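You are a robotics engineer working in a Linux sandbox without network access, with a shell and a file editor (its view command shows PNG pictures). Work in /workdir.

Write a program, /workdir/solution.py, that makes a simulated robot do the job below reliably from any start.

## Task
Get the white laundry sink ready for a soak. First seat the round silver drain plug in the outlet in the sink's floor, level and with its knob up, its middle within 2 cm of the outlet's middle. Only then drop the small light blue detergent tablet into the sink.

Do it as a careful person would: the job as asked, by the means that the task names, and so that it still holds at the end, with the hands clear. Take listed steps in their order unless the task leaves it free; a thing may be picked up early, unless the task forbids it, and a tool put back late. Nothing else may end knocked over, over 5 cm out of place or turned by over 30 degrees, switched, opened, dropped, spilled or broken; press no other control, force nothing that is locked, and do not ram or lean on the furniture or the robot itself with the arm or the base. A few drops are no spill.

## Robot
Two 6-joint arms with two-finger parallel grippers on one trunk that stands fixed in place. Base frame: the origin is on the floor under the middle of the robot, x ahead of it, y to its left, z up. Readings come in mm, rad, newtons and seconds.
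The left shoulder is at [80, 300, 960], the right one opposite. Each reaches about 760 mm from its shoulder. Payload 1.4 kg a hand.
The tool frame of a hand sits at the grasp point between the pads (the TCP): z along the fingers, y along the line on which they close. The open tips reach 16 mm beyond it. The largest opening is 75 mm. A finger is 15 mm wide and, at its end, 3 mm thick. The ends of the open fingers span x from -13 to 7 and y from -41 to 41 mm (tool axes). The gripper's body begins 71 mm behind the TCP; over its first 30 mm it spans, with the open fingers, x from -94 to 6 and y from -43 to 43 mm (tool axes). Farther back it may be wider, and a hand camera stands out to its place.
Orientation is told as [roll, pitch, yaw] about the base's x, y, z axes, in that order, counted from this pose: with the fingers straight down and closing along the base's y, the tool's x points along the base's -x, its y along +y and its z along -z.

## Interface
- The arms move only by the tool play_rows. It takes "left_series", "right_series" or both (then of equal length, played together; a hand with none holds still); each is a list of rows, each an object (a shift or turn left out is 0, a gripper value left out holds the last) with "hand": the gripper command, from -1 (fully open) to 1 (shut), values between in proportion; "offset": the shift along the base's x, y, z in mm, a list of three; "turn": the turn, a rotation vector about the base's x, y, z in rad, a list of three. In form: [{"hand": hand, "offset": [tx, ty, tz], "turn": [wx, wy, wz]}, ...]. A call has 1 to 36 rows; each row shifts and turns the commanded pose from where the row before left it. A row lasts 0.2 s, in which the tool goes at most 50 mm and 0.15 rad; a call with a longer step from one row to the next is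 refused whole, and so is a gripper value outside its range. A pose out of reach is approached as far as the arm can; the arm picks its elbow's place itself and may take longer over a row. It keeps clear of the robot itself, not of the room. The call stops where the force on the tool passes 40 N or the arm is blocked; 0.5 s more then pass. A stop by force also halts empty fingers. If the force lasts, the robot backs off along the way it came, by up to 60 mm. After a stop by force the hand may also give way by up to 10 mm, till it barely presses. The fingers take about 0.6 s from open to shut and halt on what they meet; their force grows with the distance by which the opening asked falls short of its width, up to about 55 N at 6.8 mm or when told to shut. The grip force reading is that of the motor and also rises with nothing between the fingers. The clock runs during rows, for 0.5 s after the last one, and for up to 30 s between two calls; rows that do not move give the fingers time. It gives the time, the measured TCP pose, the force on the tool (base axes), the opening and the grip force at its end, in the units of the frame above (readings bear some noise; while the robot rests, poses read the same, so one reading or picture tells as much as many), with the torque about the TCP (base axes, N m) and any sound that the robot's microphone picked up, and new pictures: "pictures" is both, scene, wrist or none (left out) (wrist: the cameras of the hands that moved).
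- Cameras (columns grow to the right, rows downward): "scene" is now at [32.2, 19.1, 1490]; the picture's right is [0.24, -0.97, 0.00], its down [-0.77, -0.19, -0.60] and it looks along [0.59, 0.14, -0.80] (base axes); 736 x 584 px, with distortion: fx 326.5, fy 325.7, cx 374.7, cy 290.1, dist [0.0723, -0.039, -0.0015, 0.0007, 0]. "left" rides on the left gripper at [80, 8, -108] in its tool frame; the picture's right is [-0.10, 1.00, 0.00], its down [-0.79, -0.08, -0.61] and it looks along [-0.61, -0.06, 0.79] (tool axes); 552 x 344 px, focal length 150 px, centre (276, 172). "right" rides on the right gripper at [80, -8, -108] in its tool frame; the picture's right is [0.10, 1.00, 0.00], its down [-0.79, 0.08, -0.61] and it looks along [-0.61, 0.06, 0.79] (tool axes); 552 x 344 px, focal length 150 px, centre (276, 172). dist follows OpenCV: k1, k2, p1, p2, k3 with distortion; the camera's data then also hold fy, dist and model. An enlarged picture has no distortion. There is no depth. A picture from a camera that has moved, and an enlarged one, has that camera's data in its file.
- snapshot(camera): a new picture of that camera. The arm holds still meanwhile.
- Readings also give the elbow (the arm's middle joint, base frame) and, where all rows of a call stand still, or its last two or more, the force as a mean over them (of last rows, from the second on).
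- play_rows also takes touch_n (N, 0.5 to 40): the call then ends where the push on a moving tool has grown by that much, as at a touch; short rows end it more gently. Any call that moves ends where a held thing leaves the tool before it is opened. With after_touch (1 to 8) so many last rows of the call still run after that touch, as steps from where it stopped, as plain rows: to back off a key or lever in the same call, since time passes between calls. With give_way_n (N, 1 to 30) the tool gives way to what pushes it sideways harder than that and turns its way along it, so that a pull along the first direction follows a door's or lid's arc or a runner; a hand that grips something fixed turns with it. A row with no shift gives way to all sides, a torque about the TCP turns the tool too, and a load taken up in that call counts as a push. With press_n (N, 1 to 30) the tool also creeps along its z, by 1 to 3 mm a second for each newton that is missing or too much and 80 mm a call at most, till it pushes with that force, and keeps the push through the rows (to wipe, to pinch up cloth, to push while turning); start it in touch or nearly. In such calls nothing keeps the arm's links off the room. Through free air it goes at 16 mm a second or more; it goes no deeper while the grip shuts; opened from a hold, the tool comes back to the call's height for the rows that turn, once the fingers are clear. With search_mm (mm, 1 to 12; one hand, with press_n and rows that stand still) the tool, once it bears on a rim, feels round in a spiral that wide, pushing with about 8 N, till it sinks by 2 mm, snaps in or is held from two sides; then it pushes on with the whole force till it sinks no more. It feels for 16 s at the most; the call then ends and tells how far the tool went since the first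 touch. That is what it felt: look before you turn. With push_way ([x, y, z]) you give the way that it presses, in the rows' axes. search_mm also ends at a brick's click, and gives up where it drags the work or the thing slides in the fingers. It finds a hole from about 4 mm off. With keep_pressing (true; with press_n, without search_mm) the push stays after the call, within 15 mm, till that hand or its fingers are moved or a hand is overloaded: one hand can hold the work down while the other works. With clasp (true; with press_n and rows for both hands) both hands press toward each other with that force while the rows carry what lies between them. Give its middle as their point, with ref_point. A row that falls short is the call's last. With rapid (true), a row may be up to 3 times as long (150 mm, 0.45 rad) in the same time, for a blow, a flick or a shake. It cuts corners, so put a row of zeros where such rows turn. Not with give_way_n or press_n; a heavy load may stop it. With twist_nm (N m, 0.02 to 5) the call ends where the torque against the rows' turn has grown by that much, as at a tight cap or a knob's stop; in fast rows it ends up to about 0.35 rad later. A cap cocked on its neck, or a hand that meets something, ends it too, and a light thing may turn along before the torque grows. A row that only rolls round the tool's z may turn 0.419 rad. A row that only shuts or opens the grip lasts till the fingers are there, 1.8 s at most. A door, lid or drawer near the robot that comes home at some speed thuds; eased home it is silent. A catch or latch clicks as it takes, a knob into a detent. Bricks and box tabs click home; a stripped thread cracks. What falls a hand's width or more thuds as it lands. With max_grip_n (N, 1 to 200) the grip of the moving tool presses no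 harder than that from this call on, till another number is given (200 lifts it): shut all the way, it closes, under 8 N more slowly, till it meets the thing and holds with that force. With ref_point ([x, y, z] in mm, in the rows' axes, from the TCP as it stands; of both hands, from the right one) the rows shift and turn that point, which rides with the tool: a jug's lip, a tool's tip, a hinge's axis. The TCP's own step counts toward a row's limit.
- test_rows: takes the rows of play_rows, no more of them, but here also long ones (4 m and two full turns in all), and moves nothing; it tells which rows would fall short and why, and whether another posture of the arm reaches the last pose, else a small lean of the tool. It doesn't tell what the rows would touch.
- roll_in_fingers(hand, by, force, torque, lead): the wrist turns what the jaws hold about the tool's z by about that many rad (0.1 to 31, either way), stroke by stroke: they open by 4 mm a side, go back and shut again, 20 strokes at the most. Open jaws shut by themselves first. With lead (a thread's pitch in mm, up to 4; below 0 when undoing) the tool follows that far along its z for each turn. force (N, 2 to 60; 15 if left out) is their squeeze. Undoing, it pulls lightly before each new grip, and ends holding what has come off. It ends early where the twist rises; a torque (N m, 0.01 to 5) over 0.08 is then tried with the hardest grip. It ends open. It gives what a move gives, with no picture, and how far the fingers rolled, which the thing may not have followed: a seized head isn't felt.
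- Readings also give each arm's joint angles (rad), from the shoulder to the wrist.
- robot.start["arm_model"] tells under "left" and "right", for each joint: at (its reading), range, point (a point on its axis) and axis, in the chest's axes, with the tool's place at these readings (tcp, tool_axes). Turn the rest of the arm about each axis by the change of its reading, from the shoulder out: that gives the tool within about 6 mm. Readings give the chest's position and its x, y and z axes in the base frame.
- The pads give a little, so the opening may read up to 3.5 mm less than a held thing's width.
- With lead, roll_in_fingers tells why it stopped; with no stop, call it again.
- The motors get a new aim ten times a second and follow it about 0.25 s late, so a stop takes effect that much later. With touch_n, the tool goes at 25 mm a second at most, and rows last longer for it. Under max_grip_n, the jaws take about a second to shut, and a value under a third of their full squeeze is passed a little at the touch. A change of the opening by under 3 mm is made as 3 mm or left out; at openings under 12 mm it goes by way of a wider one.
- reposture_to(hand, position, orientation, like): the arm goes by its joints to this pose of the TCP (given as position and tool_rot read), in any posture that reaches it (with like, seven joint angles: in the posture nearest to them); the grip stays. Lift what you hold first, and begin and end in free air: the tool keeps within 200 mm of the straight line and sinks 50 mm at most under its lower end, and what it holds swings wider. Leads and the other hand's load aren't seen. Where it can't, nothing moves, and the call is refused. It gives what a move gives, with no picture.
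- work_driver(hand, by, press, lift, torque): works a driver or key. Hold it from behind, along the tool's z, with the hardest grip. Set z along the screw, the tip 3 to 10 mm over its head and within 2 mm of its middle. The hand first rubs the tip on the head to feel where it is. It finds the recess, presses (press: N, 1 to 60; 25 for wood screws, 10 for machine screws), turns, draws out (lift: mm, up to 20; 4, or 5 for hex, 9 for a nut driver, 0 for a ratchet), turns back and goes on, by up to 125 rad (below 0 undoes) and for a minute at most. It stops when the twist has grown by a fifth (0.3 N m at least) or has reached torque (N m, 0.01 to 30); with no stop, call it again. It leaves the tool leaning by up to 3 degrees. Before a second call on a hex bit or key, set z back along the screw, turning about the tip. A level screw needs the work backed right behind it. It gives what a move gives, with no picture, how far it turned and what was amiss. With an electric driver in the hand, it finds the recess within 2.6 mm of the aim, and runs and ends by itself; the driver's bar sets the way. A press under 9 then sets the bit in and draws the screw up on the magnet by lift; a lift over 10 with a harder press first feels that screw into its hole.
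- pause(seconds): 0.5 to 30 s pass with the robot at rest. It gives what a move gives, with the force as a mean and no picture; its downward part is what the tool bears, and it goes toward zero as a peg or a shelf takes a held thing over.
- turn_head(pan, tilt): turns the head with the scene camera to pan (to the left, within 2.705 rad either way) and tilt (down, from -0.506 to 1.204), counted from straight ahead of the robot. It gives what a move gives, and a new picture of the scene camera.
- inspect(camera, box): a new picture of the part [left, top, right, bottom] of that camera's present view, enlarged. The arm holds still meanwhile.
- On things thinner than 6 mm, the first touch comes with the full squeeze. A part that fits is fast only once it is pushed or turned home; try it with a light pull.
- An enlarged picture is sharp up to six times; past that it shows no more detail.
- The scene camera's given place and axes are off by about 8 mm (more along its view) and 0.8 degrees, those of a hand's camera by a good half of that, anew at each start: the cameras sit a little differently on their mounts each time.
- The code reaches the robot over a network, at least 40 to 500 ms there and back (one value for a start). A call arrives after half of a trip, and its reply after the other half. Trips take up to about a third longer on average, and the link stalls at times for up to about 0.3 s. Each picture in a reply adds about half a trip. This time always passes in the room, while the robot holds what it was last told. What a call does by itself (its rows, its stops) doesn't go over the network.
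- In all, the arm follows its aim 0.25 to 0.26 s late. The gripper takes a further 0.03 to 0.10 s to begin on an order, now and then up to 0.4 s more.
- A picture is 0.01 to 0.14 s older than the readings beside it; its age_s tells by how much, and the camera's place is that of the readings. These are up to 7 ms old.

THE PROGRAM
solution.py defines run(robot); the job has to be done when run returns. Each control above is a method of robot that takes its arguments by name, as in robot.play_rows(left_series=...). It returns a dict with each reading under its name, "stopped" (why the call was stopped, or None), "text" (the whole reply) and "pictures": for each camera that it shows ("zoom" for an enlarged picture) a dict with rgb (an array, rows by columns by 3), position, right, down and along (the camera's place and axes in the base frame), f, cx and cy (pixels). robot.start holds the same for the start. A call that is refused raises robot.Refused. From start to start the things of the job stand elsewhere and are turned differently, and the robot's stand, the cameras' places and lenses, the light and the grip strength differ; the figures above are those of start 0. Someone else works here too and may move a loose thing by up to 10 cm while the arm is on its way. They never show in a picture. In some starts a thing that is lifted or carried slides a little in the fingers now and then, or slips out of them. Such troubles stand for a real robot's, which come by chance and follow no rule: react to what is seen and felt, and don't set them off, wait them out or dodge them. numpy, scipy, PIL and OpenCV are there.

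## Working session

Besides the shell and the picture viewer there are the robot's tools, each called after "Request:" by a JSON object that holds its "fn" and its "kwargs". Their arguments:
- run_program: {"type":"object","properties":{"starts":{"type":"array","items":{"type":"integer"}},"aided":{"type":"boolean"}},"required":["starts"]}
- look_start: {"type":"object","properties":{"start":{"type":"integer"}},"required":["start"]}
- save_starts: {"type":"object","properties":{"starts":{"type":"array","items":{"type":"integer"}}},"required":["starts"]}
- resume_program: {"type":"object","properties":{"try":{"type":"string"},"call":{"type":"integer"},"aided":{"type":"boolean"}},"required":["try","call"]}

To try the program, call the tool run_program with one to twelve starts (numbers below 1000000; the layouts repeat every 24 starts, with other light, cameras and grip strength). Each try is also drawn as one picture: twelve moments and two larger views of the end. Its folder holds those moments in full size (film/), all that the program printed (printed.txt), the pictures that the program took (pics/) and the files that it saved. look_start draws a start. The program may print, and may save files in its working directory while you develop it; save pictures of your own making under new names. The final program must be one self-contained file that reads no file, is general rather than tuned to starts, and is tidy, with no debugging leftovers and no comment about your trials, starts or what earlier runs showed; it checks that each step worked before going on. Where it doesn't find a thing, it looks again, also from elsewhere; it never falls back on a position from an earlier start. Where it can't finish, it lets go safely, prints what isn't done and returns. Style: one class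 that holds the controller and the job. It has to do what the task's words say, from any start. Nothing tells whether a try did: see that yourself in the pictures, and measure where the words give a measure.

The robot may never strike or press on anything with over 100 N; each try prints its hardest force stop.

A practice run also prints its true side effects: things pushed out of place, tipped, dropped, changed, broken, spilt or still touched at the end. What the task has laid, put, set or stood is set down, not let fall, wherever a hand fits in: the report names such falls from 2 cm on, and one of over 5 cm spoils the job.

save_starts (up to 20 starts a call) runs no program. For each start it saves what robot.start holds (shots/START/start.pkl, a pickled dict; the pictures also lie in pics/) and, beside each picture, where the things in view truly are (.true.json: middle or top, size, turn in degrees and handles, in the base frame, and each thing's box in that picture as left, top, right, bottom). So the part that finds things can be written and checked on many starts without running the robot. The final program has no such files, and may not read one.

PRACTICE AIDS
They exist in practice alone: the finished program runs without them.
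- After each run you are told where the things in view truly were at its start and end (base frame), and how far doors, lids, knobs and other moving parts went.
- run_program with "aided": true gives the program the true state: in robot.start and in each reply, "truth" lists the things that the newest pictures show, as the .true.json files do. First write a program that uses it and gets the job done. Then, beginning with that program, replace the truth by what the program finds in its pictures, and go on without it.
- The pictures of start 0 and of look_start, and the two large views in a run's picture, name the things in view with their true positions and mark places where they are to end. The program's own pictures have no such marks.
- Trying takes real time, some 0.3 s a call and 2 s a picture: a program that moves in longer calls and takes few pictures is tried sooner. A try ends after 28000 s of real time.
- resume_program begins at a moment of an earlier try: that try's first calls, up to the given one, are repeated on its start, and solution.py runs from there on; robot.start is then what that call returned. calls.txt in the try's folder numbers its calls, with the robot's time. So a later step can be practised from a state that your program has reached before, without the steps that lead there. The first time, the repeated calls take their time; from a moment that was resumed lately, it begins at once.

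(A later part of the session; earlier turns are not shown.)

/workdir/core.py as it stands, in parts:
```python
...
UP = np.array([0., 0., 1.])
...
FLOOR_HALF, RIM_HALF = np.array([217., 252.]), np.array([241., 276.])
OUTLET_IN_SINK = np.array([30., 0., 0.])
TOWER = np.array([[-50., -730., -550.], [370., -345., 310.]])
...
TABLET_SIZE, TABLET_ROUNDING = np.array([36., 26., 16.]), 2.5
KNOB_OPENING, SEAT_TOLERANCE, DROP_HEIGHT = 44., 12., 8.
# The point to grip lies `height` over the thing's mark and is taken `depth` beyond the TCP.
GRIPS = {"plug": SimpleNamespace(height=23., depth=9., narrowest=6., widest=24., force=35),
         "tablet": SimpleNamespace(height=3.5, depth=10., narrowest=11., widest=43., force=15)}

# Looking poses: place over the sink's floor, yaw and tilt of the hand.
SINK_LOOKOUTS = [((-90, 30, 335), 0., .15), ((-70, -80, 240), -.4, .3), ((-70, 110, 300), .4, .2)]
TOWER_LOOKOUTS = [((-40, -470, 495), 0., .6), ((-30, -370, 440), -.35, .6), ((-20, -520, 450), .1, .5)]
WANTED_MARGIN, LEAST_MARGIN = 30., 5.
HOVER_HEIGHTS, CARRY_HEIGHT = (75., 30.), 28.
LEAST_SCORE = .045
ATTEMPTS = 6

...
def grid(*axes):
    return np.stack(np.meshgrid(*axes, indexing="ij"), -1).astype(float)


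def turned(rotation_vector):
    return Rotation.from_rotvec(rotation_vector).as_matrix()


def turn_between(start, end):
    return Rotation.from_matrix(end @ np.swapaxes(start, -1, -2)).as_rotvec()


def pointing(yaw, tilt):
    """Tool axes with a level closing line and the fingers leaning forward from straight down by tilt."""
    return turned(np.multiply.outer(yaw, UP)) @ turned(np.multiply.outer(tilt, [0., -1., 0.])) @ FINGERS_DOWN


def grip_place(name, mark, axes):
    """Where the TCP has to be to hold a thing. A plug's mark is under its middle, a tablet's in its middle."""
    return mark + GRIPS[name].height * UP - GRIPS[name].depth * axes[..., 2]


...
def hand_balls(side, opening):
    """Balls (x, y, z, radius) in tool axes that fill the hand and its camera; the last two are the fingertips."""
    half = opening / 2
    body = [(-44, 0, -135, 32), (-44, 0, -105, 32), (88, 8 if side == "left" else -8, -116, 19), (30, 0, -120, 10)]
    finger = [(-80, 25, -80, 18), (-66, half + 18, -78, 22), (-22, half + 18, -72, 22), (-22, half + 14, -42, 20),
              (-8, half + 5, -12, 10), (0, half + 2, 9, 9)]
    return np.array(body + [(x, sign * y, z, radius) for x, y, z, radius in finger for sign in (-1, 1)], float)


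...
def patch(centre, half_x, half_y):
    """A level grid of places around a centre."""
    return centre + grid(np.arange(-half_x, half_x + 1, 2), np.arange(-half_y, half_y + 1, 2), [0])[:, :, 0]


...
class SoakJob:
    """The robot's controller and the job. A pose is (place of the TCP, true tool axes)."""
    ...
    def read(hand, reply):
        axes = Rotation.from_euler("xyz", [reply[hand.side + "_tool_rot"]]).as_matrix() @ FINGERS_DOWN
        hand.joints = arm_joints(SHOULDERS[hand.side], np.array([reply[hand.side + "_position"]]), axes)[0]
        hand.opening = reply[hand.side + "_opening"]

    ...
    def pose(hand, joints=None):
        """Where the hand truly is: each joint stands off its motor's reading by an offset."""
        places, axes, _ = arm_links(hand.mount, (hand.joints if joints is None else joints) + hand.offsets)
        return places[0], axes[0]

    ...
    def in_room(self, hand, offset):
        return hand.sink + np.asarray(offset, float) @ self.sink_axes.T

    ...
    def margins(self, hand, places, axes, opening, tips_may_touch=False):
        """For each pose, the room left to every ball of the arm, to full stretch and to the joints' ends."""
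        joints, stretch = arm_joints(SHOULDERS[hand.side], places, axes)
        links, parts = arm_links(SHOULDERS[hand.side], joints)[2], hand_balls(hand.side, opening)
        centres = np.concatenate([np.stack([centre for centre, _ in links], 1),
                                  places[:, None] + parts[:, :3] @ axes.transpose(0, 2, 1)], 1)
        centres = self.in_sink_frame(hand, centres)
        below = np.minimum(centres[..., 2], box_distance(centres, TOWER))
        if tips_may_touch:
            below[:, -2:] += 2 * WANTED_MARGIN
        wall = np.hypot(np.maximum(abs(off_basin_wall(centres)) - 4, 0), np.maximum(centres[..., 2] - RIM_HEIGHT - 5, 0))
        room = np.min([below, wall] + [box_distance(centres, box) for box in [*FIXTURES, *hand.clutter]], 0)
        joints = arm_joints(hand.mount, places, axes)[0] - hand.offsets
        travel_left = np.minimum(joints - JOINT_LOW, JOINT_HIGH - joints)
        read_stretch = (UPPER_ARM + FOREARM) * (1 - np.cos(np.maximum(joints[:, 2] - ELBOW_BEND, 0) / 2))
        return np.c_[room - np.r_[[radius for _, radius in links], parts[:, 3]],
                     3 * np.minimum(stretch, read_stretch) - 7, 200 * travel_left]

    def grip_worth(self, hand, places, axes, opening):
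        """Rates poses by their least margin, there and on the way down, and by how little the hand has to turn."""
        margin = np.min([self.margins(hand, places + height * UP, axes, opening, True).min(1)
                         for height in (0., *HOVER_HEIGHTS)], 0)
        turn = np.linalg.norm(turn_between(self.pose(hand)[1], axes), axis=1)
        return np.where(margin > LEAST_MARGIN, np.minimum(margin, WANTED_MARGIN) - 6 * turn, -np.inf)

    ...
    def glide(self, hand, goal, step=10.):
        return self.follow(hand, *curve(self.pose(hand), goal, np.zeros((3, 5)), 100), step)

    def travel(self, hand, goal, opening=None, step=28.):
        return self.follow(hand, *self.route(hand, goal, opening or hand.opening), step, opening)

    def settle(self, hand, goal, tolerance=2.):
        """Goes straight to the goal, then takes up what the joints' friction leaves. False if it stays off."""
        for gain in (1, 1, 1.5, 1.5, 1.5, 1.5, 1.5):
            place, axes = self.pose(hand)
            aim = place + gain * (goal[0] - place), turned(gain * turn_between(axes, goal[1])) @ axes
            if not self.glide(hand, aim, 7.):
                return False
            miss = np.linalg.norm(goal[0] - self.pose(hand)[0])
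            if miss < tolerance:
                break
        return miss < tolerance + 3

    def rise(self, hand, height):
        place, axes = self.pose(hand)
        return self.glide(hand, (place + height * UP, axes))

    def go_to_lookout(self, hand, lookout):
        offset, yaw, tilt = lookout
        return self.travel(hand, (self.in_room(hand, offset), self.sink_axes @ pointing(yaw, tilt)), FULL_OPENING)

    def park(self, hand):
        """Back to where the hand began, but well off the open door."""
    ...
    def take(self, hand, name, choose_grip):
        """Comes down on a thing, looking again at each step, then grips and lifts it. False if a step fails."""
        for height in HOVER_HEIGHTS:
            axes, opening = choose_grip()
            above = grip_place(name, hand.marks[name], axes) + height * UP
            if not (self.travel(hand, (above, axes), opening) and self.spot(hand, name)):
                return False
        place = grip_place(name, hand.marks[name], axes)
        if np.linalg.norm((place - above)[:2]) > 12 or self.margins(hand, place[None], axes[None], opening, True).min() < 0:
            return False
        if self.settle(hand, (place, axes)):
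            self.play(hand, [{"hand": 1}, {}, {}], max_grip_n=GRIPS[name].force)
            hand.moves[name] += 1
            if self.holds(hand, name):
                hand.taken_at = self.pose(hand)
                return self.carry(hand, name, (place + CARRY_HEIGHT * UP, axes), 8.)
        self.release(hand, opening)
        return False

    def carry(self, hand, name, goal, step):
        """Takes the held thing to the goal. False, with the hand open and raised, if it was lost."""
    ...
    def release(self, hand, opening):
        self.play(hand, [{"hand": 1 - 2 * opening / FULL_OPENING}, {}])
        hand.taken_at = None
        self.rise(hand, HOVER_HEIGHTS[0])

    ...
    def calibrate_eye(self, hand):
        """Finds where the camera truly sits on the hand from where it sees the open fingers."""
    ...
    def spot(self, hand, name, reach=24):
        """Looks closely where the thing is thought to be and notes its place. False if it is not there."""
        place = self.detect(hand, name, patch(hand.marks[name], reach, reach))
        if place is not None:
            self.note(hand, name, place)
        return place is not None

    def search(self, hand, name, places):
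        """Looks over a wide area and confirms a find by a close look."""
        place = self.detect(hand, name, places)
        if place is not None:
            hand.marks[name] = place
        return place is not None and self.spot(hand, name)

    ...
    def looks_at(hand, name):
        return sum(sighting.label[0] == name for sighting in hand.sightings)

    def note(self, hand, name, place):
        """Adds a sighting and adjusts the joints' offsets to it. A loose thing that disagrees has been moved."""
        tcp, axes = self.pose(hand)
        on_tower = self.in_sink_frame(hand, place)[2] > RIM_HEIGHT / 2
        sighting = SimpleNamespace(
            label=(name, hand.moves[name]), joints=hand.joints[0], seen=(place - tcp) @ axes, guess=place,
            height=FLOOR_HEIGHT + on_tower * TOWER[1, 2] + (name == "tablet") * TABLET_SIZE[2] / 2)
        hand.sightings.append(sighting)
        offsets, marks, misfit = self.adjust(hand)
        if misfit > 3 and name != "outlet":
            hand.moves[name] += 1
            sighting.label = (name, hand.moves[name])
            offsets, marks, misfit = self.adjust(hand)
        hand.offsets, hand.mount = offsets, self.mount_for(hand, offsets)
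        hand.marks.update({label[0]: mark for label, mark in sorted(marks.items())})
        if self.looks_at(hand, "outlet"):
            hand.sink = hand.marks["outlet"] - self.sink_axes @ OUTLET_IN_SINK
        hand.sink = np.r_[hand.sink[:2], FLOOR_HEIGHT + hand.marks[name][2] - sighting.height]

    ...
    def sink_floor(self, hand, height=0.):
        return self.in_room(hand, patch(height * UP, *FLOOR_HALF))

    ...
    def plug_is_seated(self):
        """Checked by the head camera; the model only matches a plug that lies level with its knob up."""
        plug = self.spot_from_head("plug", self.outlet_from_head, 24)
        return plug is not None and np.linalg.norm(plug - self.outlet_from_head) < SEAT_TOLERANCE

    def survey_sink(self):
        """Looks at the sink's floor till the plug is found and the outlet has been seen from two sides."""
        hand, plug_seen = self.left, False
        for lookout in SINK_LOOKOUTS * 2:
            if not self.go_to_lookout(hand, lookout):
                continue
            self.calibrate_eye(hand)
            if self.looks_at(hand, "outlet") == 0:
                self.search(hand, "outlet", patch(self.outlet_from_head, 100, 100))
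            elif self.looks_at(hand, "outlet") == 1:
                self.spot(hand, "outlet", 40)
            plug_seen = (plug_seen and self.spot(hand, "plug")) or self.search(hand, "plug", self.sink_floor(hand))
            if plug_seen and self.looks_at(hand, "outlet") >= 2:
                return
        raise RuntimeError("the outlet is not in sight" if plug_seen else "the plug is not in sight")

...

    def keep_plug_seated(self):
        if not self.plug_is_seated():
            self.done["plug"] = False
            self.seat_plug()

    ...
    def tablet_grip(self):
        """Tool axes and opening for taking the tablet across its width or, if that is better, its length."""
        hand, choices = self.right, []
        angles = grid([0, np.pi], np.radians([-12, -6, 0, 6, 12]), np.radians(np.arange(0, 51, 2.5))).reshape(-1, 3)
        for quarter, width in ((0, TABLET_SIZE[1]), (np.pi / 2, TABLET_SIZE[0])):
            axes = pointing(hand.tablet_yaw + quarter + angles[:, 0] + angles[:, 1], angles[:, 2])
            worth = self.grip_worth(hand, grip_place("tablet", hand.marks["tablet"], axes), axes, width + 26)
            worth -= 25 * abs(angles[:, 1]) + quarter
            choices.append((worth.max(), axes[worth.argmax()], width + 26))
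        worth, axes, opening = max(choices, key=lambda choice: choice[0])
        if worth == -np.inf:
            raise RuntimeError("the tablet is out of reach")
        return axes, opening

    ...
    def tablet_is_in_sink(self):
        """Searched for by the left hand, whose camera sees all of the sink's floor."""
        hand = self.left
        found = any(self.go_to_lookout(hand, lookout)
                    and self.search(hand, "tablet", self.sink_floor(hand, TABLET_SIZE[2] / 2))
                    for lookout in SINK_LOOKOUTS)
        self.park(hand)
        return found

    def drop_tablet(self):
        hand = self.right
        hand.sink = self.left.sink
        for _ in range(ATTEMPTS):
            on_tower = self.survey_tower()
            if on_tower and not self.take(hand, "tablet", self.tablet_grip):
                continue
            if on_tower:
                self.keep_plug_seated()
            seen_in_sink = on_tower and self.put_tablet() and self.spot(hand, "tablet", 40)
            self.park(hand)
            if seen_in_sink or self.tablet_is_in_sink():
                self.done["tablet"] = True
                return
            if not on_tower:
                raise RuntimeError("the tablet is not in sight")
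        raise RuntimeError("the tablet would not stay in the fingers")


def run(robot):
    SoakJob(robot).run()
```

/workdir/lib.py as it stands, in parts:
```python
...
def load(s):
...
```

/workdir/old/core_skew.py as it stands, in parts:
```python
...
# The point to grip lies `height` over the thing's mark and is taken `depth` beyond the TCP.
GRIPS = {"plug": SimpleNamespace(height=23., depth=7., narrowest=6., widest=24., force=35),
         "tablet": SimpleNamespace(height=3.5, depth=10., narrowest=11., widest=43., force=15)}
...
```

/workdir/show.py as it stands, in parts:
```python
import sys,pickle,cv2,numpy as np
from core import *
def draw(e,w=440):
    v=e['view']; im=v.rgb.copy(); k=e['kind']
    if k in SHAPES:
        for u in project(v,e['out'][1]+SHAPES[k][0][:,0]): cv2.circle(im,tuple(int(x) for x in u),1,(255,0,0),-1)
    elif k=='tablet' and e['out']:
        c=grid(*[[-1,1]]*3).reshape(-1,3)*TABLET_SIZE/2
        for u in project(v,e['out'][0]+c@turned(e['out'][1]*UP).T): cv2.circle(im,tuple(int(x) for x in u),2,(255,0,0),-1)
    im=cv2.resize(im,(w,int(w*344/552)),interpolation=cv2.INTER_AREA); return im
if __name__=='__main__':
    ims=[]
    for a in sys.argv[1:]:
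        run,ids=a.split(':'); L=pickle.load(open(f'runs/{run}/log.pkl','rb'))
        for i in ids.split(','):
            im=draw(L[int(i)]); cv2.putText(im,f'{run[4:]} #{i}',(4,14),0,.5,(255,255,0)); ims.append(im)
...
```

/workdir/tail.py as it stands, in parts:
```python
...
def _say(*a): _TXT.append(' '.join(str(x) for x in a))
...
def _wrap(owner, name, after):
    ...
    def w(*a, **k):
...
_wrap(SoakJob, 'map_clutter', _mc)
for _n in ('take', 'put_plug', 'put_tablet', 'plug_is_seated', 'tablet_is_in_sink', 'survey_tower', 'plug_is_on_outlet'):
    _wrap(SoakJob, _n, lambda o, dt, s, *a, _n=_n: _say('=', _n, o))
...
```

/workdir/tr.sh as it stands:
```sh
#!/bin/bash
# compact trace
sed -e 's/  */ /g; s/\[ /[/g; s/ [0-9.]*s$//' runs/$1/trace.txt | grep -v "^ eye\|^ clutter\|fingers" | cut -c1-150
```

Request:
{"fn": "run_program", "kwargs": {"starts": [10,34], "aided": true}}

```text
start 10: the program ran to its end; ended at 46 s after 37 calls; force stops 0; side effects: none; picture: runs/011_start10/film.png
truly, at the start (base frame, mm): plug middle [620.0, 1.0, 563.0], turned -173.0 degrees; laundry sink plug hole top [575.0, 150.0, 550.0], turned -90.0 degrees; detergent tablet middle [655.0, -336.0, 868.0], turned -48.0 degrees; laundry sink inside top [545.0, 150.0, 550.0], turned -90.0 degrees; bath soap box middle [560.0, -508.0, 875.0], turned -90.0 degrees; pink tower drawer middle [597.0, -380.0, 729.0], slid to 0.0 (shut 0.0, open 281.0); bath soap box middle [612.0, -281.0, 681.0], turned -91.0 degrees; bath soap box middle [610.0, -378.0, 681.0], turned -88.0 degrees; lantern switch middle [705.0, -310.0, 889.0], turned to -0.0 degrees (shut 0.0, open 50.0); bath soap box middle [678.0, -281.0, 681.0], turned -88.0 degrees; bath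 soap box middle [676.0, -377.0, 681.0], turned -90.0 degrees; emergency lantern middle [760.0, -310.0, 980.0], turned -90.0 degrees; green tower drawer middle [597.0, -380.0, 521.0], slid to 0.0 (shut 0.0, open 281.0)
truly, at the end (base frame, mm): plug middle [620.0, 1.0, 563.0], turned -173.0 degrees; laundry sink plug hole top [575.0, 150.0, 550.0], turned -90.0 degrees; detergent tablet middle [655.0, -336.0, 868.0], turned -48.0 degrees; laundry sink inside top [545.0, 150.0, 550.0], turned -90.0 degrees; bath soap box middle [560.0, -508.0, 875.0], turned -90.0 degrees; pink tower drawer middle [597.0, -380.0, 729.0], slid to 0.0 (shut 0.0, open 281.0); bath soap box middle [612.0, -281.0, 681.0], turned -91.0 degrees; bath soap box middle [610.0, -378.0, 681.0], turned -88.0 degrees; lantern switch middle [705.0, -310.0, 889.0], turned to -0.0 degrees (shut 0.0, open 50.0); bath soap box middle [678.0, -281.0, 681.0], turned -88.0 degrees; bath soap box middle [676.0, -377.0, 681.0], turned -90.0 degrees; emergency lantern middle [760.0, -310.0, 980.0], turned -90.0 degrees; green tower drawer middle [597.0, -380.0, 521.0], slid to 0.0 (shut 0.0, open 281.0); tap spout middle [769.0, 150.0, 1130.0], turned to 0.0 degrees (shut 0.0, open 60.0); hot tap middle [847.0, 214.0, 931.0], turned to 0.0 degrees (shut 0.0, open 85.0)
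truly, parts that move: pink tower drawer slides from 0 (shut) to 281 (open) mm: 0 at the start, 0 to 0 on the way, 0 at the end; lantern switch turns from 0 (shut) to 50 (open) degrees: -0 at the start, -0 to -0 on the way, -0 at the end; green tower drawer slides from 0 (shut) to 281 (open) mm: 0 at the start, 0 to 0 on the way, 0 at the end; tap spout turns from 0 (shut) to 60 (open) degrees: 0 at the start, 0 to 0 on the way, 0 at the end; hot tap turns from 0 (shut) to 85 (open) degrees: 0 at the start, 0 to 0 on the way, 0 at the end; cold tap turns from 0 (shut) to 85 (open) degrees: 0 at the start, 0 to 0 on the way, 0 at the end
hover slack 11.9 by joints [33.7  2.3 28.7] by eye [30.5  2.  29.9] 0.077
15 slack 6.8 by joints [ 4.9 -0.3 17.6] by eye [ 1.8  0.2 21.8] 0.069
  pause slack 6.9 by joints [ 4.7 -0.3 17.6] by eye [ 1.3 -0.1 22.5] 0.070
  pause slack 6.8 by joints [ 4.5 -0.3 17.6] by eye [ 1.1 -0.  21.7] 0.066
  pause slack 6.8 by joints [ 4.2 -0.3 17.6] by eye [ 0.8 -0.1 22.4] 0.071
5 slack 3.2 by joints [-13.4  -0.2   9.8] by eye [-32.4  -4.8  43. ] 0.034
  pause slack 4.4 by joints [-12.5  -0.6  10.5] by eye [-14.2  -0.3  17.4] 0.046
  pause slack 4.4 by joints [-12.2  -0.5  10.6] by eye [-15.   -0.9  19.1] 0.053
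  pause slack 4.4 by joints [-11.9  -0.5  10.6] by eye [-14.8  -0.8  19.1] 0.054

start 34: the program ran to its end; ended at 47 s after 37 calls; force stops 0; side effects: none; picture: runs/011_start34/film.png
truly, at the start (base frame, mm): plug middle [620.0, 1.0, 563.0], turned -173.0 degrees; laundry sink plug hole top [575.0, 150.0, 550.0], turned -90.0 degrees; detergent tablet middle [655.0, -336.0, 868.0], turned -48.0 degrees; laundry sink inside top [545.0, 150.0, 550.0], turned -90.0 degrees; bath soap box middle [560.0, -508.0, 875.0], turned -90.0 degrees; pink tower drawer middle [597.0, -380.0, 729.0], slid to 0.0 (shut 0.0, open 281.0); bath soap box middle [612.0, -281.0, 681.0], turned -91.0 degrees; bath soap box middle [610.0, -378.0, 681.0], turned -88.0 degrees; lantern switch middle [705.0, -310.0, 889.0], turned to -0.0 degrees (shut 0.0, open 50.0); bath soap box middle [678.0, -281.0, 681.0], turned -88.0 degrees; bath soap box middle [676.0, -377.0, 681.0], turned -90.0 degrees; emergency lantern middle [760.0, -310.0, 980.0], turned -90.0 degrees; green tower drawer middle [597.0, -380.0, 521.0], slid to 0.0 (shut 0.0, open 281.0)
truly, at the end (base frame, mm): plug middle [601.0, -47.0, 563.0], turned -174.0 degrees; laundry sink plug hole top [575.0, 150.0, 550.0], turned -90.0 degrees; detergent tablet middle [655.0, -336.0, 868.0], turned -48.0 degrees; laundry sink inside top [545.0, 150.0, 550.0], turned -90.0 degrees; bath soap box middle [560.0, -508.0, 875.0], turned -90.0 degrees; pink tower drawer middle [597.0, -380.0, 729.0], slid to 0.0 (shut 0.0, open 281.0); bath soap box middle [612.0, -281.0, 681.0], turned -91.0 degrees; bath soap box middle [610.0, -378.0, 681.0], turned -88.0 degrees; lantern switch middle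 [705.0, -310.0, 889.0], turned to -0.0 degrees (shut 0.0, open 50.0); bath soap box middle [678.0, -281.0, 681.0], turned -88.0 degrees; bath soap box middle [676.0, -377.0, 681.0], turned -90.0 degrees; emergency lantern middle [760.0, -310.0, 980.0], turned -90.0 degrees; green tower drawer middle [597.0, -380.0, 521.0], slid to 0.0 (shut 0.0, open 281.0); tap spout middle [769.0, 150.0, 1130.0], turned to 0.0 degrees (shut 0.0, open 60.0)
truly, parts that move: pink tower drawer slides from 0 (shut) to 281 (open) mm: 0 at the start, 0 to 0 on the way, 0 at the end; lantern switch turns from 0 (shut) to 50 (open) degrees: -0 at the start, -0 to -0 on the way, -0 at the end; green tower drawer slides from 0 (shut) to 281 (open) mm: 0 at the start, 0 to 0 on the way, 0 at the end; hot tap turns from 0 (shut) to 85 (open) degrees: 0 at the start, 0 to 0 on the way, 0 at the end; tap spout turns from 0 (shut) to 60 (open) degrees: 0 at the start, 0 to 0 on the way, 0 at the end; cold tap turns from 0 (shut) to 85 (open) degrees: 0 at the start, 0 to 0 on the way, 0 at the end
hover slack 13.1 by joints [30.7 -1.5 28.2] by eye [30.5 -1.8 29.5] 0.078
15 slack 6.6 by joints [10.6  2.  19.3] by eye [10.7  3.2 20.7] 0.074
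  pause slack 6.6 by joints [10.3  2.1 19.4] by eye [10.6  3.2 20.4] 0.074
  pause slack 6.7 by joints [10.   2.1 19.4] by eye [ 9.4  2.8 22.6] 0.072
  pause slack 6.8 by joints [ 9.7  2.1 19.5] by eye [ 9.5  2.9 21.7] 0.074
5 slack 1.0 by joints [-47.    1.5   4.9] by eye [-33.6 -15.1 -11.4] -0.004
  pause slack 0.9 by joints [-11.6   1.3   8.8] by eye [-15.4   2.5  26.6] 0.067
  pause slack 0.8 by joints [-11.6   1.3   8.7] by eye [-14.9   1.9  25.3] 0.054
  pause slack 0.9 by joints [-11.7   1.3   8.8] by eye [-15.3   0.6  26. ] 0.056
```

```bash
cd /workdir && python3 - <<'EOF'
import pickle,numpy as np
from core import *
np.set_printoptions(precision=1,suppress=True,linewidth=170)
for r in ('011_start10','011_start34'):
    L=pickle.load(open(f'runs/{r}/log.pkl','rb'))
    print(r,[(e['kind'],(e['out'][1]-e['truth']).round().tolist(),e['truth'][:2].tolist()) for e in L[2:11] if e['truth'] is not None and e['kind']!='fingers'][1:])
EOF
```

```text
011_start10 [('outlet', [-24.0, 33.0, -14.0], [575.0, 150.0]), ('plug', [-12.0, 11.0, 8.0], [620.0, 1.0]), ('plug', [0.0, 3.0, -11.0], [620.0, 1.0]), ('outlet', [-2.0, -5.0, 2.0], [575.0, 150.0]), ('plug', [-6.0, -8.0, -3.0], [620.0, 1.0]), ('outlet', [0.0, -5.0, -3.0], [575.0, 150.0]), ('plug', [-2.0, -12.0, -1.0], [620.0, 1.0]), ('plug', [-3.0, -12.0, -5.0], [620.0, 1.0])]
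011_start34 [('outlet', [-29.0, 34.0, -14.0], [575.0, 150.0]), ('plug', [-10.0, 23.0, 3.0], [620.0, 1.0]), ('plug', [3.0, 14.0, -16.0], [620.0, 1.0]), ('outlet', [-3.0, -1.0, 4.0], [575.0, 150.0]), ('plug', [-6.0, -3.0, -5.0], [620.0, 1.0]), ('outlet', [0.0, -6.0, -5.0], [575.0, 150.0]), ('plug', [-4.0, -11.0, 1.0], [620.0, 1.0]), ('plug', [-3.0, -13.0, -2.0], [620.0, 1.0])]
```

```bash
cd /workdir && ls runs/011_start34/film | tr '\n' ' '; tail -12 runs/011_start34/calls.txt | tr '\n' ';'; python3 - <<'EOF'
import cv2,glob,numpy as np,pickle
from core import *
import show
fs=sorted(glob.glob('runs/011_start34/film/*.png'))[6:]
ims=[cv2.resize(cv2.imread(f)[130:290,230:430],None,fx=1.4,fy=1.4,interpolation=cv2.INTER_CUBIC) for f in fs]
top=np.hstack(ims)
L=pickle.load(open('runs/011_start34/log.pkl','rb'))
print([e['truth'].tolist() for e in L[-9:]])
b=np.hstack([show.draw(L[i],336)[...,::-1] for i in (-9,-5,-4,-3,-1)])
cv2.imwrite('pics/a.png',np.vstack([top[:,:1680],b[:,:1680]]))
EOF
```

```text
00_0s.png 01_1s.png 02_7s.png 03_7s.png 04_15s.png 05_20s.png 06_27s.png 07_32s.png 08_41s.png 09_41s.png 10_47s.png 11_47s.png 26 28.4 s pause;27 28.5 s inspect;28 30.4 s play_rows;29 30.5 s inspect;30 32.4 s pause;31 32.5 s inspect;32 34.4 s pause;33 34.4 s inspect;34 36.3 s pause;35 36.4 s inspect;36 40.7 s play_rows;37 46.9 s play_rows;[[620.0, 1.0, 550.0], [620.0, 1.0, 550.0], [620.0, 1.0, 550.0], [620.0, 1.0, 550.0], [620.0, 1.0, 550.0], [620.0, 1.0, 550.0], [620.0, 1.0, 550.0], [620.0, 1.0, 550.0], [620.0, 1.0, 550.0]]
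```

View /workdir/pics/a.png

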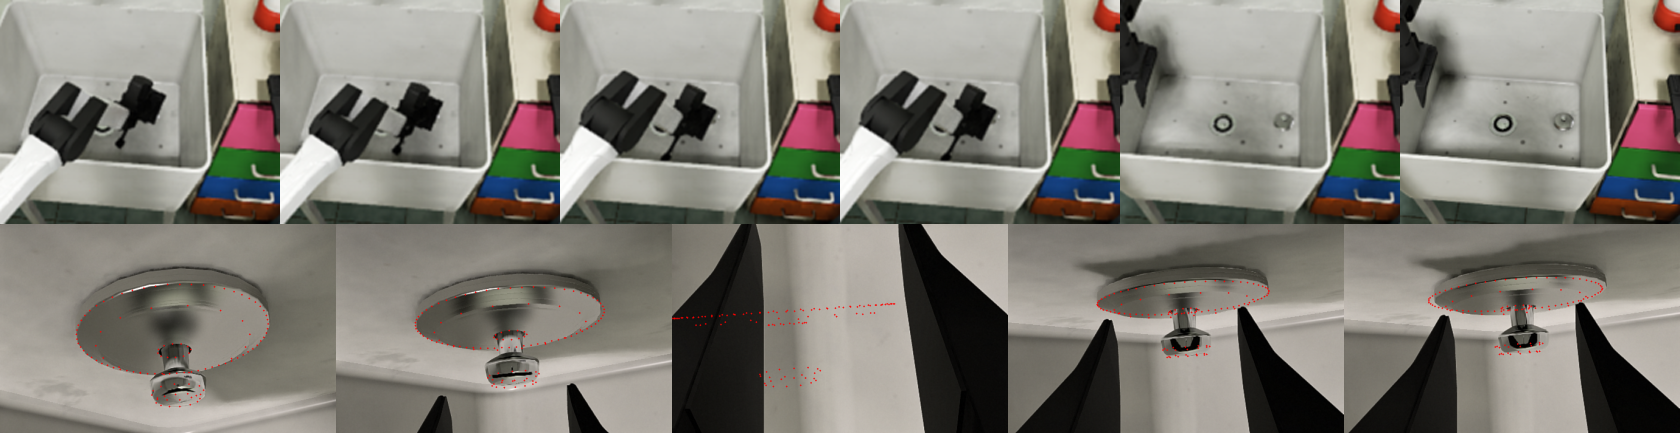

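```bash
cd /workdir && python3 - <<'EOF'
s=open('core.py').read()
def rep(a,b,n=1):
    global s
    assert s.count(a)==n,(a,s.count(a))
    s=s.replace(a,b)
rep("SINK_LOOKOUTS = [((-90, 30, 335), 0., .15), ((-70, -80, 240), -.4, .3), ((-70, 110, 300), .4, .2)]",
'''SINK_LOOKOUTS = {"left": [((-90, 30, 335), 0., .15), ((-70, -80, 240), -.4, .3), ((-70, 110, 300), .4, .2)],
                 "right": [((-90, -150, 340), .5, .4), ((-60, -110, 210), .8, .6), ((-20, -170, 300), .3, .5)]}''')
rep("OUTLET_IN_SINK = np.array([30., 0., 0.])","OUTLET_IN_SINK, WITHIN_BOTH_REACHES = np.array([30., 0., 0.]), np.array([-70., -120., 0.])")
rep("KNOB_OPENING, SEAT_TOLERANCE, DROP_HEIGHT = 44., 12., 8.","KNOB_OPENING, SEAT_TOLERANCE, DROP_HEIGHT = 44., 12., 8.\nKNOB_TILTS = np.radians(np.arange(0, 57, 1.5))")
rep('-116, 19)','-116, 17)')
rep("3 * np.minimum(stretch, read_stretch) - 7","3 * (np.minimum(stretch, read_stretch) - 5)")
a=s.index('    def settle(self'); b=s.index('    def rise(self')
s=s[:a]+'''    def settle(self, hand, goal):
        """Goes straight to the goal, then takes up what the joints' friction leaves. False if it stays off."""
        for gain, tolerance in ((1, 2.2), (1, 2.4), (1.3, 2.6), (1.5, 3), (1.5, 3.5), (1.5, 4), (1.5, 4.5)):
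            place, axes = self.pose(hand)
            aim = place + gain * (goal[0] - place), turned(gain * turn_between(axes, goal[1])) @ axes
            if not self.glide(hand, aim, 7.):
                return False
            if np.linalg.norm((goal[0] - self.pose(hand)[0]) @ goal[1] / [1.3, 2, 1]) < tolerance:
                return True
        return False

'''+s[b:]
rep('''            axes, opening = choose_grip()
''','''            axes, opening = choose_grip()
            if axes is None:
                return False
''')
a=s.index('    def survey_sink(self'); b=s.index('    def keep_plug_seated')
s=s[:a]+'''    def survey_sink(self, hand):
        """Looks at the sink's floor till the plug is found and the outlet has been seen from two sides."""
        plug_seen = False
        for lookout in SINK_LOOKOUTS[hand.side] * 2:
            if not self.go_to_lookout(hand, lookout):
                continue
            self.calibrate_eye(hand)
            if self.looks_at(hand, "outlet") == 0:
                self.search(hand, "outlet", patch(self.outlet_from_head, 100, 100))
            elif self.looks_at(hand, "outlet") == 1:
                self.spot(hand, "outlet", 40)
            plug_seen = (plug_seen and self.spot(hand, "plug")) or self.search(hand, "plug", self.sink_floor(hand))
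            if plug_seen and self.looks_at(hand, "outlet") >= 2:
                return
        raise RuntimeError("the outlet is not in sight" if plug_seen else "the plug is not in sight")

    def knob_grips(self, hand, centre, tilts=KNOB_TILTS):
        """For each tilt the best tool axes for holding the knob of a plug at this centre, and their worth."""
        angles = grid(tilts, np.radians(np.arange(-150, 151, 6)))
        axes = pointing(angles[..., 1].ravel(), angles[..., 0].ravel())
        worth = self.grip_worth(hand, grip_place("plug", centre, axes), axes, KNOB_OPENING).reshape(len(tilts), -1)
        return axes.reshape(len(tilts), -1, 3, 3)[np.arange(len(tilts)), worth.argmax(1)], worth.max(1)

    def plug_grips(self, hand, target):
        """Tool axes for taking the plug and for setting it down. They share their tilt, so the plug stays level."""
        taking, taking_worth = self.knob_grips(hand, hand.marks["plug"])
        setting, setting_worth = self.knob_grips(hand, hand.marks[target])
        worth = taking_worth + setting_worth + np.minimum(taking_worth, setting_worth)
        return (taking[worth.argmax()], setting[worth.argmax()]) if worth.max() > -np.inf else (None, None)

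    def study_outlet(self):
        """One close look at the outlet, from above the pose in which the plug will be set down."""
        hand = self.left
        axes = self.plug_grips(hand, "outlet")[1]
        if self.looks_at(hand, "outlet") < 3 and axes is not None:
            above = grip_place("plug", hand.marks["outlet"], axes) + 1.4 * HOVER_HEIGHTS[0] * UP
            if self.travel(hand, (above, axes), KNOB_OPENING):
                self.spot(hand, "outlet")

    def move_plug(self, hand, target):
        """Takes the plug by its knob, carries it low and sets it down on the target. False if a step fails."""
        if not self.take(hand, "plug", lambda: (self.plug_grips(hand, target)[0], KNOB_OPENING)):
            return False
        axes, worth = self.knob_grips(hand, hand.marks[target], [np.arccos(-hand.taken_at[1][2, 2])])
        axes = axes[0] if worth[0] > -np.inf else self.plug_grips(hand, target)[1]
        if axes is None:
            raise RuntimeError(f"the {target} is out of reach")
        place = grip_place("plug", hand.marks[target], axes)
        if not self.carry(hand, "plug", (place + CARRY_HEIGHT * UP, axes), 14.):
            return False
        self.settle(hand, (place + 8 * UP, axes))
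        self.glide(hand, (place - 3 * UP, axes), 4.)
        self.release(hand, KNOB_OPENING)
        hand.marks["plug"] = hand.marks[target]
        return self.spot(hand, "plug")

    def plug_needs_relay(self):
        """True if the left hand would be hard put to reach the plug and the right one can do it better."""
        self.right.sink = self.left.sink
        left, right = (self.knob_grips(hand, self.left.marks["plug"])[1].max() for hand in (self.left, self.right))
        if left == -np.inf and (right == -np.inf or self.right.taken_at is not None):
            raise RuntimeError("the plug is out of reach")
        return self.right.taken_at is None and left < min(right, LEAST_MARGIN)

    def relay_plug(self):
        """The right hand sets the plug down where the left one can take it."""
        hand = self.right
        self.park(self.left)
        self.survey_sink(hand)
        hand.marks["middle of the sink"] = self.in_room(hand, WITHIN_BOTH_REACHES)
        self.move_plug(hand, "middle of the sink")
        self.left.moves["plug"] += 1
        self.park(hand)

    def plug_is_on_outlet(self):
        """By the left hand's sightings."""
        marks = self.left.marks
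        return np.linalg.norm((marks["plug"] - marks["outlet"])[:2]) < .6 * SEAT_TOLERANCE

    def seat_plug(self):
        hand = self.left
        for _ in range(ATTEMPTS):
            self.survey_sink(hand)
            seated = self.plug_is_on_outlet()
            if not seated and self.plug_needs_relay():
                self.relay_plug()
                continue
            if not seated:
                self.study_outlet()
                if not (self.move_plug(hand, "outlet") and self.plug_is_on_outlet()):
                    continue
            self.park(hand)
            if seated or self.plug_is_seated():
                self.done["plug"] = True
                return
        raise RuntimeError("the plug would not go into its seat")

'''+s[b:]
rep('''        if worth == -np.inf:
            raise RuntimeError("the tablet is out of reach")
        return axes, opening''','''        return axes if worth > -np.inf else None, opening''')
rep("for lookout in SINK_LOOKOUTS)",'for lookout in SINK_LOOKOUTS["left"])')
rep('raise RuntimeError("the tablet would not stay in the fingers")','raise RuntimeError("the tablet could not be carried to the sink")')
rep("ATTEMPTS = 6","ATTEMPTS = 8")
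open('core.py','w').write(s)
t=open('tail.py').read()
t=t.replace("'put_plug'","'move_plug', 'plug_needs_relay'")
open('tail.py','w').write(t)
EOF
cat core.py tail.py > solution.py; python3 -c "import solution"
```

```text
(no output)
```

Request:
{"fn": "run_program", "kwargs": {"starts": [10,0], "aided": true}}

```text
start 10: the program ran to its end; ended at 164 s after 82 calls; force stops 0; side effects: none; picture: runs/012_start10/film.png
truly, at the start (base frame, mm): plug middle [620.0, 1.0, 563.0], turned -173.0 degrees; laundry sink plug hole top [575.0, 150.0, 550.0], turned -90.0 degrees; detergent tablet middle [655.0, -336.0, 868.0], turned -48.0 degrees; laundry sink inside top [545.0, 150.0, 550.0], turned -90.0 degrees; bath soap box middle [560.0, -508.0, 875.0], turned -90.0 degrees; pink tower drawer middle [597.0, -380.0, 729.0], slid to 0.0 (shut 0.0, open 281.0); bath soap box middle [612.0, -281.0, 681.0], turned -91.0 degrees; bath soap box middle [610.0, -378.0, 681.0], turned -88.0 degrees; lantern switch middle [705.0, -310.0, 889.0], turned to -0.0 degrees (shut 0.0, open 50.0); bath soap box middle [678.0, -281.0, 681.0], turned -88.0 degrees; bath soap box middle [676.0, -377.0, 681.0], turned -90.0 degrees; emergency lantern middle [760.0, -310.0, 980.0], turned -90.0 degrees; green tower drawer middle [597.0, -380.0, 521.0], slid to 0.0 (shut 0.0, open 281.0)
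truly, at the end (base frame, mm): plug middle [620.0, 1.0, 563.0], turned -173.0 degrees; laundry sink plug hole top [575.0, 150.0, 550.0], turned -90.0 degrees; detergent tablet middle [655.0, -336.0, 868.0], turned -48.0 degrees; laundry sink inside top [545.0, 150.0, 550.0], turned -90.0 degrees; bath soap box middle [560.0, -508.0, 875.0], turned -90.0 degrees; pink tower drawer middle [597.0, -380.0, 729.0], slid to 0.0 (shut 0.0, open 281.0); lantern switch middle [705.0, -310.0, 889.0], turned to -0.0 degrees (shut 0.0, open 50.0); bath soap box middle [612.0, -281.0, 681.0], turned -91.0 degrees; bath soap box middle [610.0, -378.0, 681.0], turned -88.0 degrees; bath soap box middle [612.0, -474.0, 681.0], turned -91.0 degrees; emergency lantern middle [760.0, -310.0, 980.0], turned -90.0 degrees; bath soap box middle [678.0, -281.0, 681.0], turned -88.0 degrees; bath soap box middle [676.0, -377.0, 681.0], turned -90.0 degrees
truly, parts that move: pink tower drawer slides from 0 (shut) to 281 (open) mm: 0 at the start, 0 to 0 on the way, 0 at the end; lantern switch turns from 0 (shut) to 50 (open) degrees: -0 at the start, -0 to -0 on the way, -0 at the end; green tower drawer slides from 0 (shut) to 281 (open) mm: 0 at the start, 0 to 0 on the way, 0 at the end; tap spout turns from 0 (shut) to 60 (open) degrees: 0 at the start, 0 to 0 on the way, 0 at the end; hot tap turns from 0 (shut) to 85 (open) degrees: 0 at the start, 0 to 0 on the way, 0 at the end; cold tap turns from 0 (shut) to 85 (open) degrees: 0 at the start, 0 to 0 on the way, 0 at the end
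Stopped, as the plug would not go into its seat. Not done: seating the plug and dropping the tablet into the sink.
t 164.2 stops 0 takes 8

start 0: the program ran to its end; ended at 120 s after 72 calls; force stops 0; side effects: none; picture: runs/012_start0/film.png
truly, at the start (base frame, mm): plug middle [463.0, 156.0, 563.0], turned 155.0 degrees; laundry sink plug hole top [575.0, 200.0, 550.0], turned -90.0 degrees; detergent tablet middle [581.0, -209.0, 868.0], turned 44.0 degrees; laundry sink inside top [545.0, 200.0, 550.0], turned -90.0 degrees; bath soap box middle [560.0, -453.0, 875.0], turned -90.0 degrees; pink tower drawer middle [597.0, -330.0, 729.0], slid to 0.0 (shut 0.0, open 281.0); bath soap box middle [610.0, -328.0, 681.0], turned -88.0 degrees; bath soap box middle [612.0, -231.0, 681.0], turned -91.0 degrees; lantern switch middle [705.0, -260.0, 889.0], turned to -0.0 degrees (shut 0.0, open 50.0); bath soap box middle [676.0, -327.0, 681.0], turned -90.0 degrees; bath soap box middle [678.0, -231.0, 681.0], turned -88.0 degrees; emergency lantern middle [760.0, -260.0, 980.0], turned -90.0 degrees; green tower drawer middle [597.0, -330.0, 521.0], slid to 0.0 (shut 0.0, open 281.0); emergency lantern cord middle [833.0, -396.0, 928.0]
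truly, at the end (base frame, mm): plug middle [570.0, 201.0, 564.0], turned 155.0 degrees; laundry sink plug hole top [575.0, 200.0, 550.0], turned -90.0 degrees; detergent tablet middle [484.0, 71.0, 558.0], turned 121.0 degrees; laundry sink inside top [545.0, 200.0, 550.0], turned -90.0 degrees; bath soap box middle [560.0, -453.0, 875.0], turned -90.0 degrees; pink tower drawer middle [597.0, -330.0, 729.0], slid to 0.0 (shut 0.0, open 281.0); lantern switch middle [705.0, -260.0, 889.0], turned to -0.0 degrees (shut 0.0, open 50.0); bath soap box middle [610.0, -328.0, 681.0], turned -88.0 degrees; bath soap box middle [612.0, -231.0, 681.0], turned -91.0 degrees; bath soap box middle [612.0, -424.0, 681.0], turned -91.0 degrees; emergency lantern middle [760.0, -260.0, 980.0], turned -90.0 degrees; tap spout middle [769.0, 200.0, 1130.0], turned to 0.0 degrees (shut 0.0, open 60.0); hot tap middle [847.0, 264.0, 931.0], turned to 0.0 degrees (shut 0.0, open 85.0)
truly, parts that move: pink tower drawer slides from 0 (shut) to 281 (open) mm: 0 at the start, 0 to 0 on the way, 0 at the end; lantern switch turns from 0 (shut) to 50 (open) degrees: -0 at the start, -0 to -0 on the way, -0 at the end; green tower drawer slides from 0 (shut) to 281 (open) mm: 0 at the start, 0 to 0 on the way, 0 at the end; hot tap turns from 0 (shut) to 85 (open) degrees: 0 at the start, 0 to 0 on the way, 0 at the end; tap spout turns from 0 (shut) to 60 (open) degrees: 0 at the start, 0 to 0 on the way, 0 at the end; cold tap turns from 0 (shut) to 85 (open) degrees: 0 at the start, 0 to 0 on the way, 0 at the end
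The plug is seated and the tablet lies in the sink.
t 120.1 stops 0 takes 3
```

```bash
cd /workdir && ./tr.sh 012_start10 | grep -v "moved True" | sed -n 14,34p | cut -c1-125; echo; ./tr.sh 012_start0 | grep -v "moved True"| grep -B12 -A3 "take False" | cut -c1-125
```

```text
 note plug 0 err [-8.1 -7.8 -1.3] last [-0.8 0.6 1.2] off [0.1 -0.3 -0.4 -4.4 -3.9 0.8]
= plug_is_on_outlet False
= plug_needs_relay False
t=11 route left [563.2 145.8 682.8] [-24. 51.] margin 54 at 5 by 15 end 72 by 10 len 159
 fit#8 outlet 0.176 [1.4 -5.6 -4.8]
 note outlet 0 err [-0.2 -4.6 -1.3] last [-1.3 0.5 1.4] off [0. -0.2 -0. -5.3 -3.2 0.7]
t=16 route left [610. -2. 651.9] [-24. 54.] margin 65 at 0 by 10 end 69 by 19 len 156
 fit#9 plug 0.074 [-2.1 -11.7 -1.2]
 note plug 0 err [-4.1 -10.9 -1. ] last [-0.5 0.6 0.2] off [0. 0. -0.1 -5.7 -3.6 1.1]
= take False
= move_plug False
t=19 route left [454.2 173.7 884. ] [-0. 8.6] margin 61 at 100 by 15 end 73 by 33 len 327
 fit#10 plug 0.089 [-16. 4.2 16.9]
 fit#11 plug 0.079 [-4.6 -5.4 -0.8]
 note plug 0 err [-5.6 -8.9 -1.7] last [0.6 -2.4 -0.7] off [0. 0.1 0.1 -5.7 -3.7 1.4]
= plug_is_on_outlet False
= plug_needs_relay True
t=24 route left [400.6 300. 918.3] [-0.6 0.9] margin 47 at 149 by 33 end 47 by 33 len 144
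t=29 route right [453.6 -7. 888.3] [28.6 22.9] margin 28 at 107 by 27 end 84 by 27 len 301
 fit#13 outlet 0.214 [-1. 1.6 -4.7]
 fit#14 outlet 0.198 [-4. -1.2 1.6]

 fit#15 tablet (array([15.8, 5.7, 1. ]), -3)
 note tablet 0 err [15.6 5.6 0. ] last [0.2 0.1 -0.2] off [-0. 0. 0. 0.1 -0. -0. ]
t=56 route right [513.9 -170.4 990. ] [-20.1 34.4] margin 99 at 0 by 21 end 114 by 27 len 113
 fit#17 tablet (array([9.5, 3.5, -2.8]), -5)
 note tablet 0 err [12.4 -2.4 -0.5] last [1.3 -0.5 -0.8] off [-0. -0.1 -0. 0.3 -2.1 -1.2]
= survey_tower True
t=59 route right [589.5 -214.5 954.6] [39. 30.] margin 34 at 149 by 29 end 34 by 29 len 98
 fit#19 tablet (array([7. , 2.9, -4.8]), -2)
 note tablet 0 err [5.7 2.2 -1.3] last [-1.5 -1.8 2.9] off [0. -0.2 0.1 0.8 -0.2 -3.5]
t=65 route right [583. -210.2 908.8] [42.3 30. ] margin 29 at 0 by 29 end 33 by 27 len 49
 fit#20 tablet (array([6.5, 4.1, -2. ]), 0)
 note tablet 1 err [6.1 3.9 -1.2] last [-0.5 -0.2 0.5] off [-0. -0.2 0.1 0.6 -0.2 -3.6]
= take False
t=67 route right [503.9 -270.4 1043.8] [-0. 34.4] margin 21 at 0 by 27 end 101 by 21 len 177
 fit#21 tablet (array([15.6, -0.5, -6.4]), 2)
 fit#22 tablet (array([13.1, -0.6, -4.2]), 0)
```

```bash
cd /workdir && ./tr.sh 012_start10 | grep -v "moved True" | sed -n 35,62p | cut -c1-125; cat > v5.py <<'EOF'
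from core import *
import core,lib,pickle
np.set_printoptions(precision=1,suppress=True,linewidth=170)
d,t=lib.load(10)
job=SoakJob(SimpleNamespace(start=d)); h=job.right; h.sink=np.array([545,150,550.])
for tilt in (48,51,54,57):
    yaws=np.radians(np.arange(0,60,6)); ax=pointing(yaws,np.full(len(yaws),np.radians(tilt)))
    m=job.margins(h,grip_place('plug',np.array([620,1,550.]),ax),ax,44,True); i=m.min(1).argmax()
    print(tilt,np.degrees(yaws[i]).round(),m[i].round())
EOF
python3 v5.py
```

```text
 note outlet 0 err [2.4 -6.4 0. ] last [0.2 0.1 -0.3] off [-0.1 -0. 0. 0.1 -1. 0.1]
 fit#15 plug 0.097 [-8.5 -8.2 9.5]
 fit#16 plug 0.076 [0.2 -6.3 -3. ]
 note plug 0 err [1.2 -6.4 -0.2] last [-1. -0.2 1.7] off [-0. -0. -0. -0.1 -1.2 -0.2]
t=34 route right [489.2 33.9 759.8] [45.8 34.4] margin 37 at 149 by 15 end 37 by 15 len 142
 fit#17 outlet 0.191 [4. -2.4 -0.4]
 note outlet 0 err [0.5 -1.4 0.2] last [-0.2 -0.6 0.2] off [-0.1 0.1 0.1 -0.2 -0.5 -0.2]
 fit#18 plug 0.086 [-0.8 -0.5 -2.6]
 note plug 0 err [-1.5 0.4 -0.2] last [-1.2 -0.6 1.5] off [-0.1 0.1 0.2 -0.6 -0.3 -0.4]
t=39 route right [612.2 0. 654.2] [12. 45.] margin 31 at 0 by 15 end 35 by 10 len 169
 fit#19 plug 0.087 [3.4 -0. -1.6]
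 note plug 0 err [3.6 -0.7 -0.2] last [-0.8 -0.1 0.7] off [-0.1 0.1 0.2 -0.8 -0.9 -0.9]
= take False
= move_plug False
t=44 route right [396.9 -300.8 919.8] [0.2 0.4] margin 26 at 77 by 27 end 68 by 33 len 526
t=52 route left [453.6 173. 883.3] [-0. 8.6] margin 46 at 0 by 33 end 74 by 33 len 141
 fit#20 plug 0.087 [-15.7 0. 12.8]
 fit#21 plug 0.077 [-6.5 -8.3 -2.1]
 note plug 1 err [-6.7 -7.9 -1.4] last [-0.4 0.3 0.7] off [0. 0. 0. -5.7 -3.7 1.4]
= plug_is_on_outlet False
= plug_needs_relay True
t=55 route left [400.6 300. 918.6] [-0.6 0.9] margin 47 at 149 by 33 end 47 by 33 len 138
t=60 route right [453.7 -7. 888.6] [28.6 22.9] margin 28 at 107 by 27 end 84 by 27 len 303
 fit#22 plug 0.096 [-7.7 -3.8 14. ]
 fit#23 plug 0.078 [5.2 -1.1 -3.4]
 note plug 0 err [3.1 -0.1 -0.1] last [-1.9 -0.4 3.1] off [-0.1 0.2 0.2 -0.9 -0.8 -0.9]
= take False
= move_plug False
48 6.0 [ 54.  99.  34.  23.  11.  15.  16.  12.  38.  41.  38.  68.  91.  73.  74.  24.  77.  68. 118.  48. 108.  43.  72.  50.  53.  33.  33.  72.  74.  15. 489.  60. 119.
 300. 239. 346.]
51 6.0 [ 57. 100.  32.  22.  12.  16.  20.  17.  39.  44.  35.  67.  89.  72.  73.  16.  71.  68. 117.  47. 107.  42.  69.  49.  52.  32.  32.  72.  74.  32. 488.  65. 139.
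 275. 235. 349.]
54 0.0 [ 53.  98.  41.  30.  19.  16.  14.  11.  33.  39.  44.  78. 101.  81.  79.   8.  65.  69. 119.  50. 106.  47.  66.  51.  51.  32.  32.  72.  74.  28. 483.  60. 134.
 272. 212. 334.]
57 0.0 [ 53.  98.  40.  30.  20.  15.  14.  12.  31.  38.  42.  77. 100.  80.  79.   0.  58.  69. 119.  49. 104.  47.  64.  49.  49.  31.  31.  72.  74.  39. 481.  61. 146.
 251. 207. 338.]
```

```bash
cd /workdir && python3 - <<'EOF'
s=open('core.py').read()
def rep(a,b,n=1):
    global s
    assert s.count(a)==n,(a,s.count(a))
    s=s.replace(a,b)
rep('''# The point to grip lies `height` over the thing's mark and is taken `depth` beyond the TCP.''',
'''# The point to grip lies `height` over the thing's mark. It is taken some way beyond the TCP: by the first of
# `depths` as a rule, and by the second where the hand leans far forward to gain reach.''')
rep("height=23., depth=7.".replace('7.','9.'),"height=23.5, depths=(7., 12.)")
rep("height=3.5, depth=10.","height=3.5, depths=(10., 10.)")
rep('''    return mark + GRIPS[name].height * UP - GRIPS[name].depth * axes[..., 2]''',
'''    depth = np.interp(np.arccos(-axes[..., 2:, 2]), [.8, .95], GRIPS[name].depths)
    return mark + GRIPS[name].height * UP - depth * axes[..., 2]''')
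rep("if misfit > 3 and","if misfit > 4.5 and")
a=s.index('    def plug_needs_relay'); b=s.index('    def relay_plug')
s=s[:a]+'''    def plug_needs_relay(self, has_failed):
        """True if the right hand reaches the plug and the left one cannot, or barely can and has failed at it."""
        self.right.sink = self.left.sink
        left, right = (self.knob_grips(hand, self.left.marks["plug"])[1].max() for hand in (self.left, self.right))
        right_can = right > -np.inf and self.right.taken_at is None
        if left == -np.inf and not right_can:
            raise RuntimeError("the plug is out of reach")
        return right_can and (left == -np.inf or (has_failed and left < min(right, LEAST_MARGIN)))

'''+s[b:]
rep('''        for _ in range(ATTEMPTS):
            self.survey_sink(hand)
            seated''','''        for attempt in range(ATTEMPTS):
            self.survey_sink(hand)
            seated''')
rep("self.plug_needs_relay():","self.plug_needs_relay(attempt > 0):")
open('core.py','w').write(s)
t=open('tail.py').read()
t=t.replace("def run(robot):","""def _mg(o, dt, s, h, places, axes, opening, tips=False):
    if len(places) == 1: _say('  final margin', o.min().round(), 'by', o.argmin(), 'slack', (o[0, 29] / 3 + 5).round(1))
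_wrap(SoakJob, 'margins', _mg)
def run(robot):""")
open('tail.py','w').write(t)
EOF
cat core.py tail.py > solution.py; python3 -c "import solution";  ./tr.sh 012_start0 | grep -B3 -A1 "take False" | cut -c1-125; grep clutter runs/012_start0/trace.txt
```

```text
 moved True miss [0.6 -1.6 -11.7] [-0.2 1.6 0.1]
 fit#20 tablet (array([6.5, 4.1, -2. ]), 0)
 note tablet 1 err [6.1 3.9 -1.2] last [-0.5 -0.2 0.5] off [-0. -0.2 0.1 0.6 -0.2 -3.6]
= take False
t=67 route right [503.9 -270.4 1043.8] [-0. 34.4] margin 21 at 0 by 27 end 101 by 21 len 177
  clutter [-12, -723, 310, 74, -607, 342] [200, -520, 310, 387, -393, 570]
  clutter [-6, -744, 310, 84, -618, 342] [200, -528, 310, 381, -403, 570] [-9, -684, 310, 4, -653, 342] [-8, -790, 310, 88, -619, 342] [204, -627, 310, 459, -431, 570]
  clutter [-3, -725, 310, 86, -610, 342] [188, -502, 310, 358, -379, 570] [-8, -757, 310, 84, -607, 342] [180, -573, 310, 393, -410, 570] [-4, -730, 310, 85, -613, 342] [191, -510, 310, 351, -389, 570]
  clutter [0, -733, 310, 93, -614, 342] [194, -505, 310, 366, -380, 570] [-2, -678, 310, 12, -647, 342] [-3, -772, 310, 93, -614, 342] [189, -583, 310, 413, -412, 570] [0, -739, 310, 92, -617, 342] [196, -513, 310, 360, -390, 570] [-2, -677, 310, 9, -646, 342] [-3, -775, 310, 94, -614, 342] [187, -587, 310, 451, -412, 570]
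```

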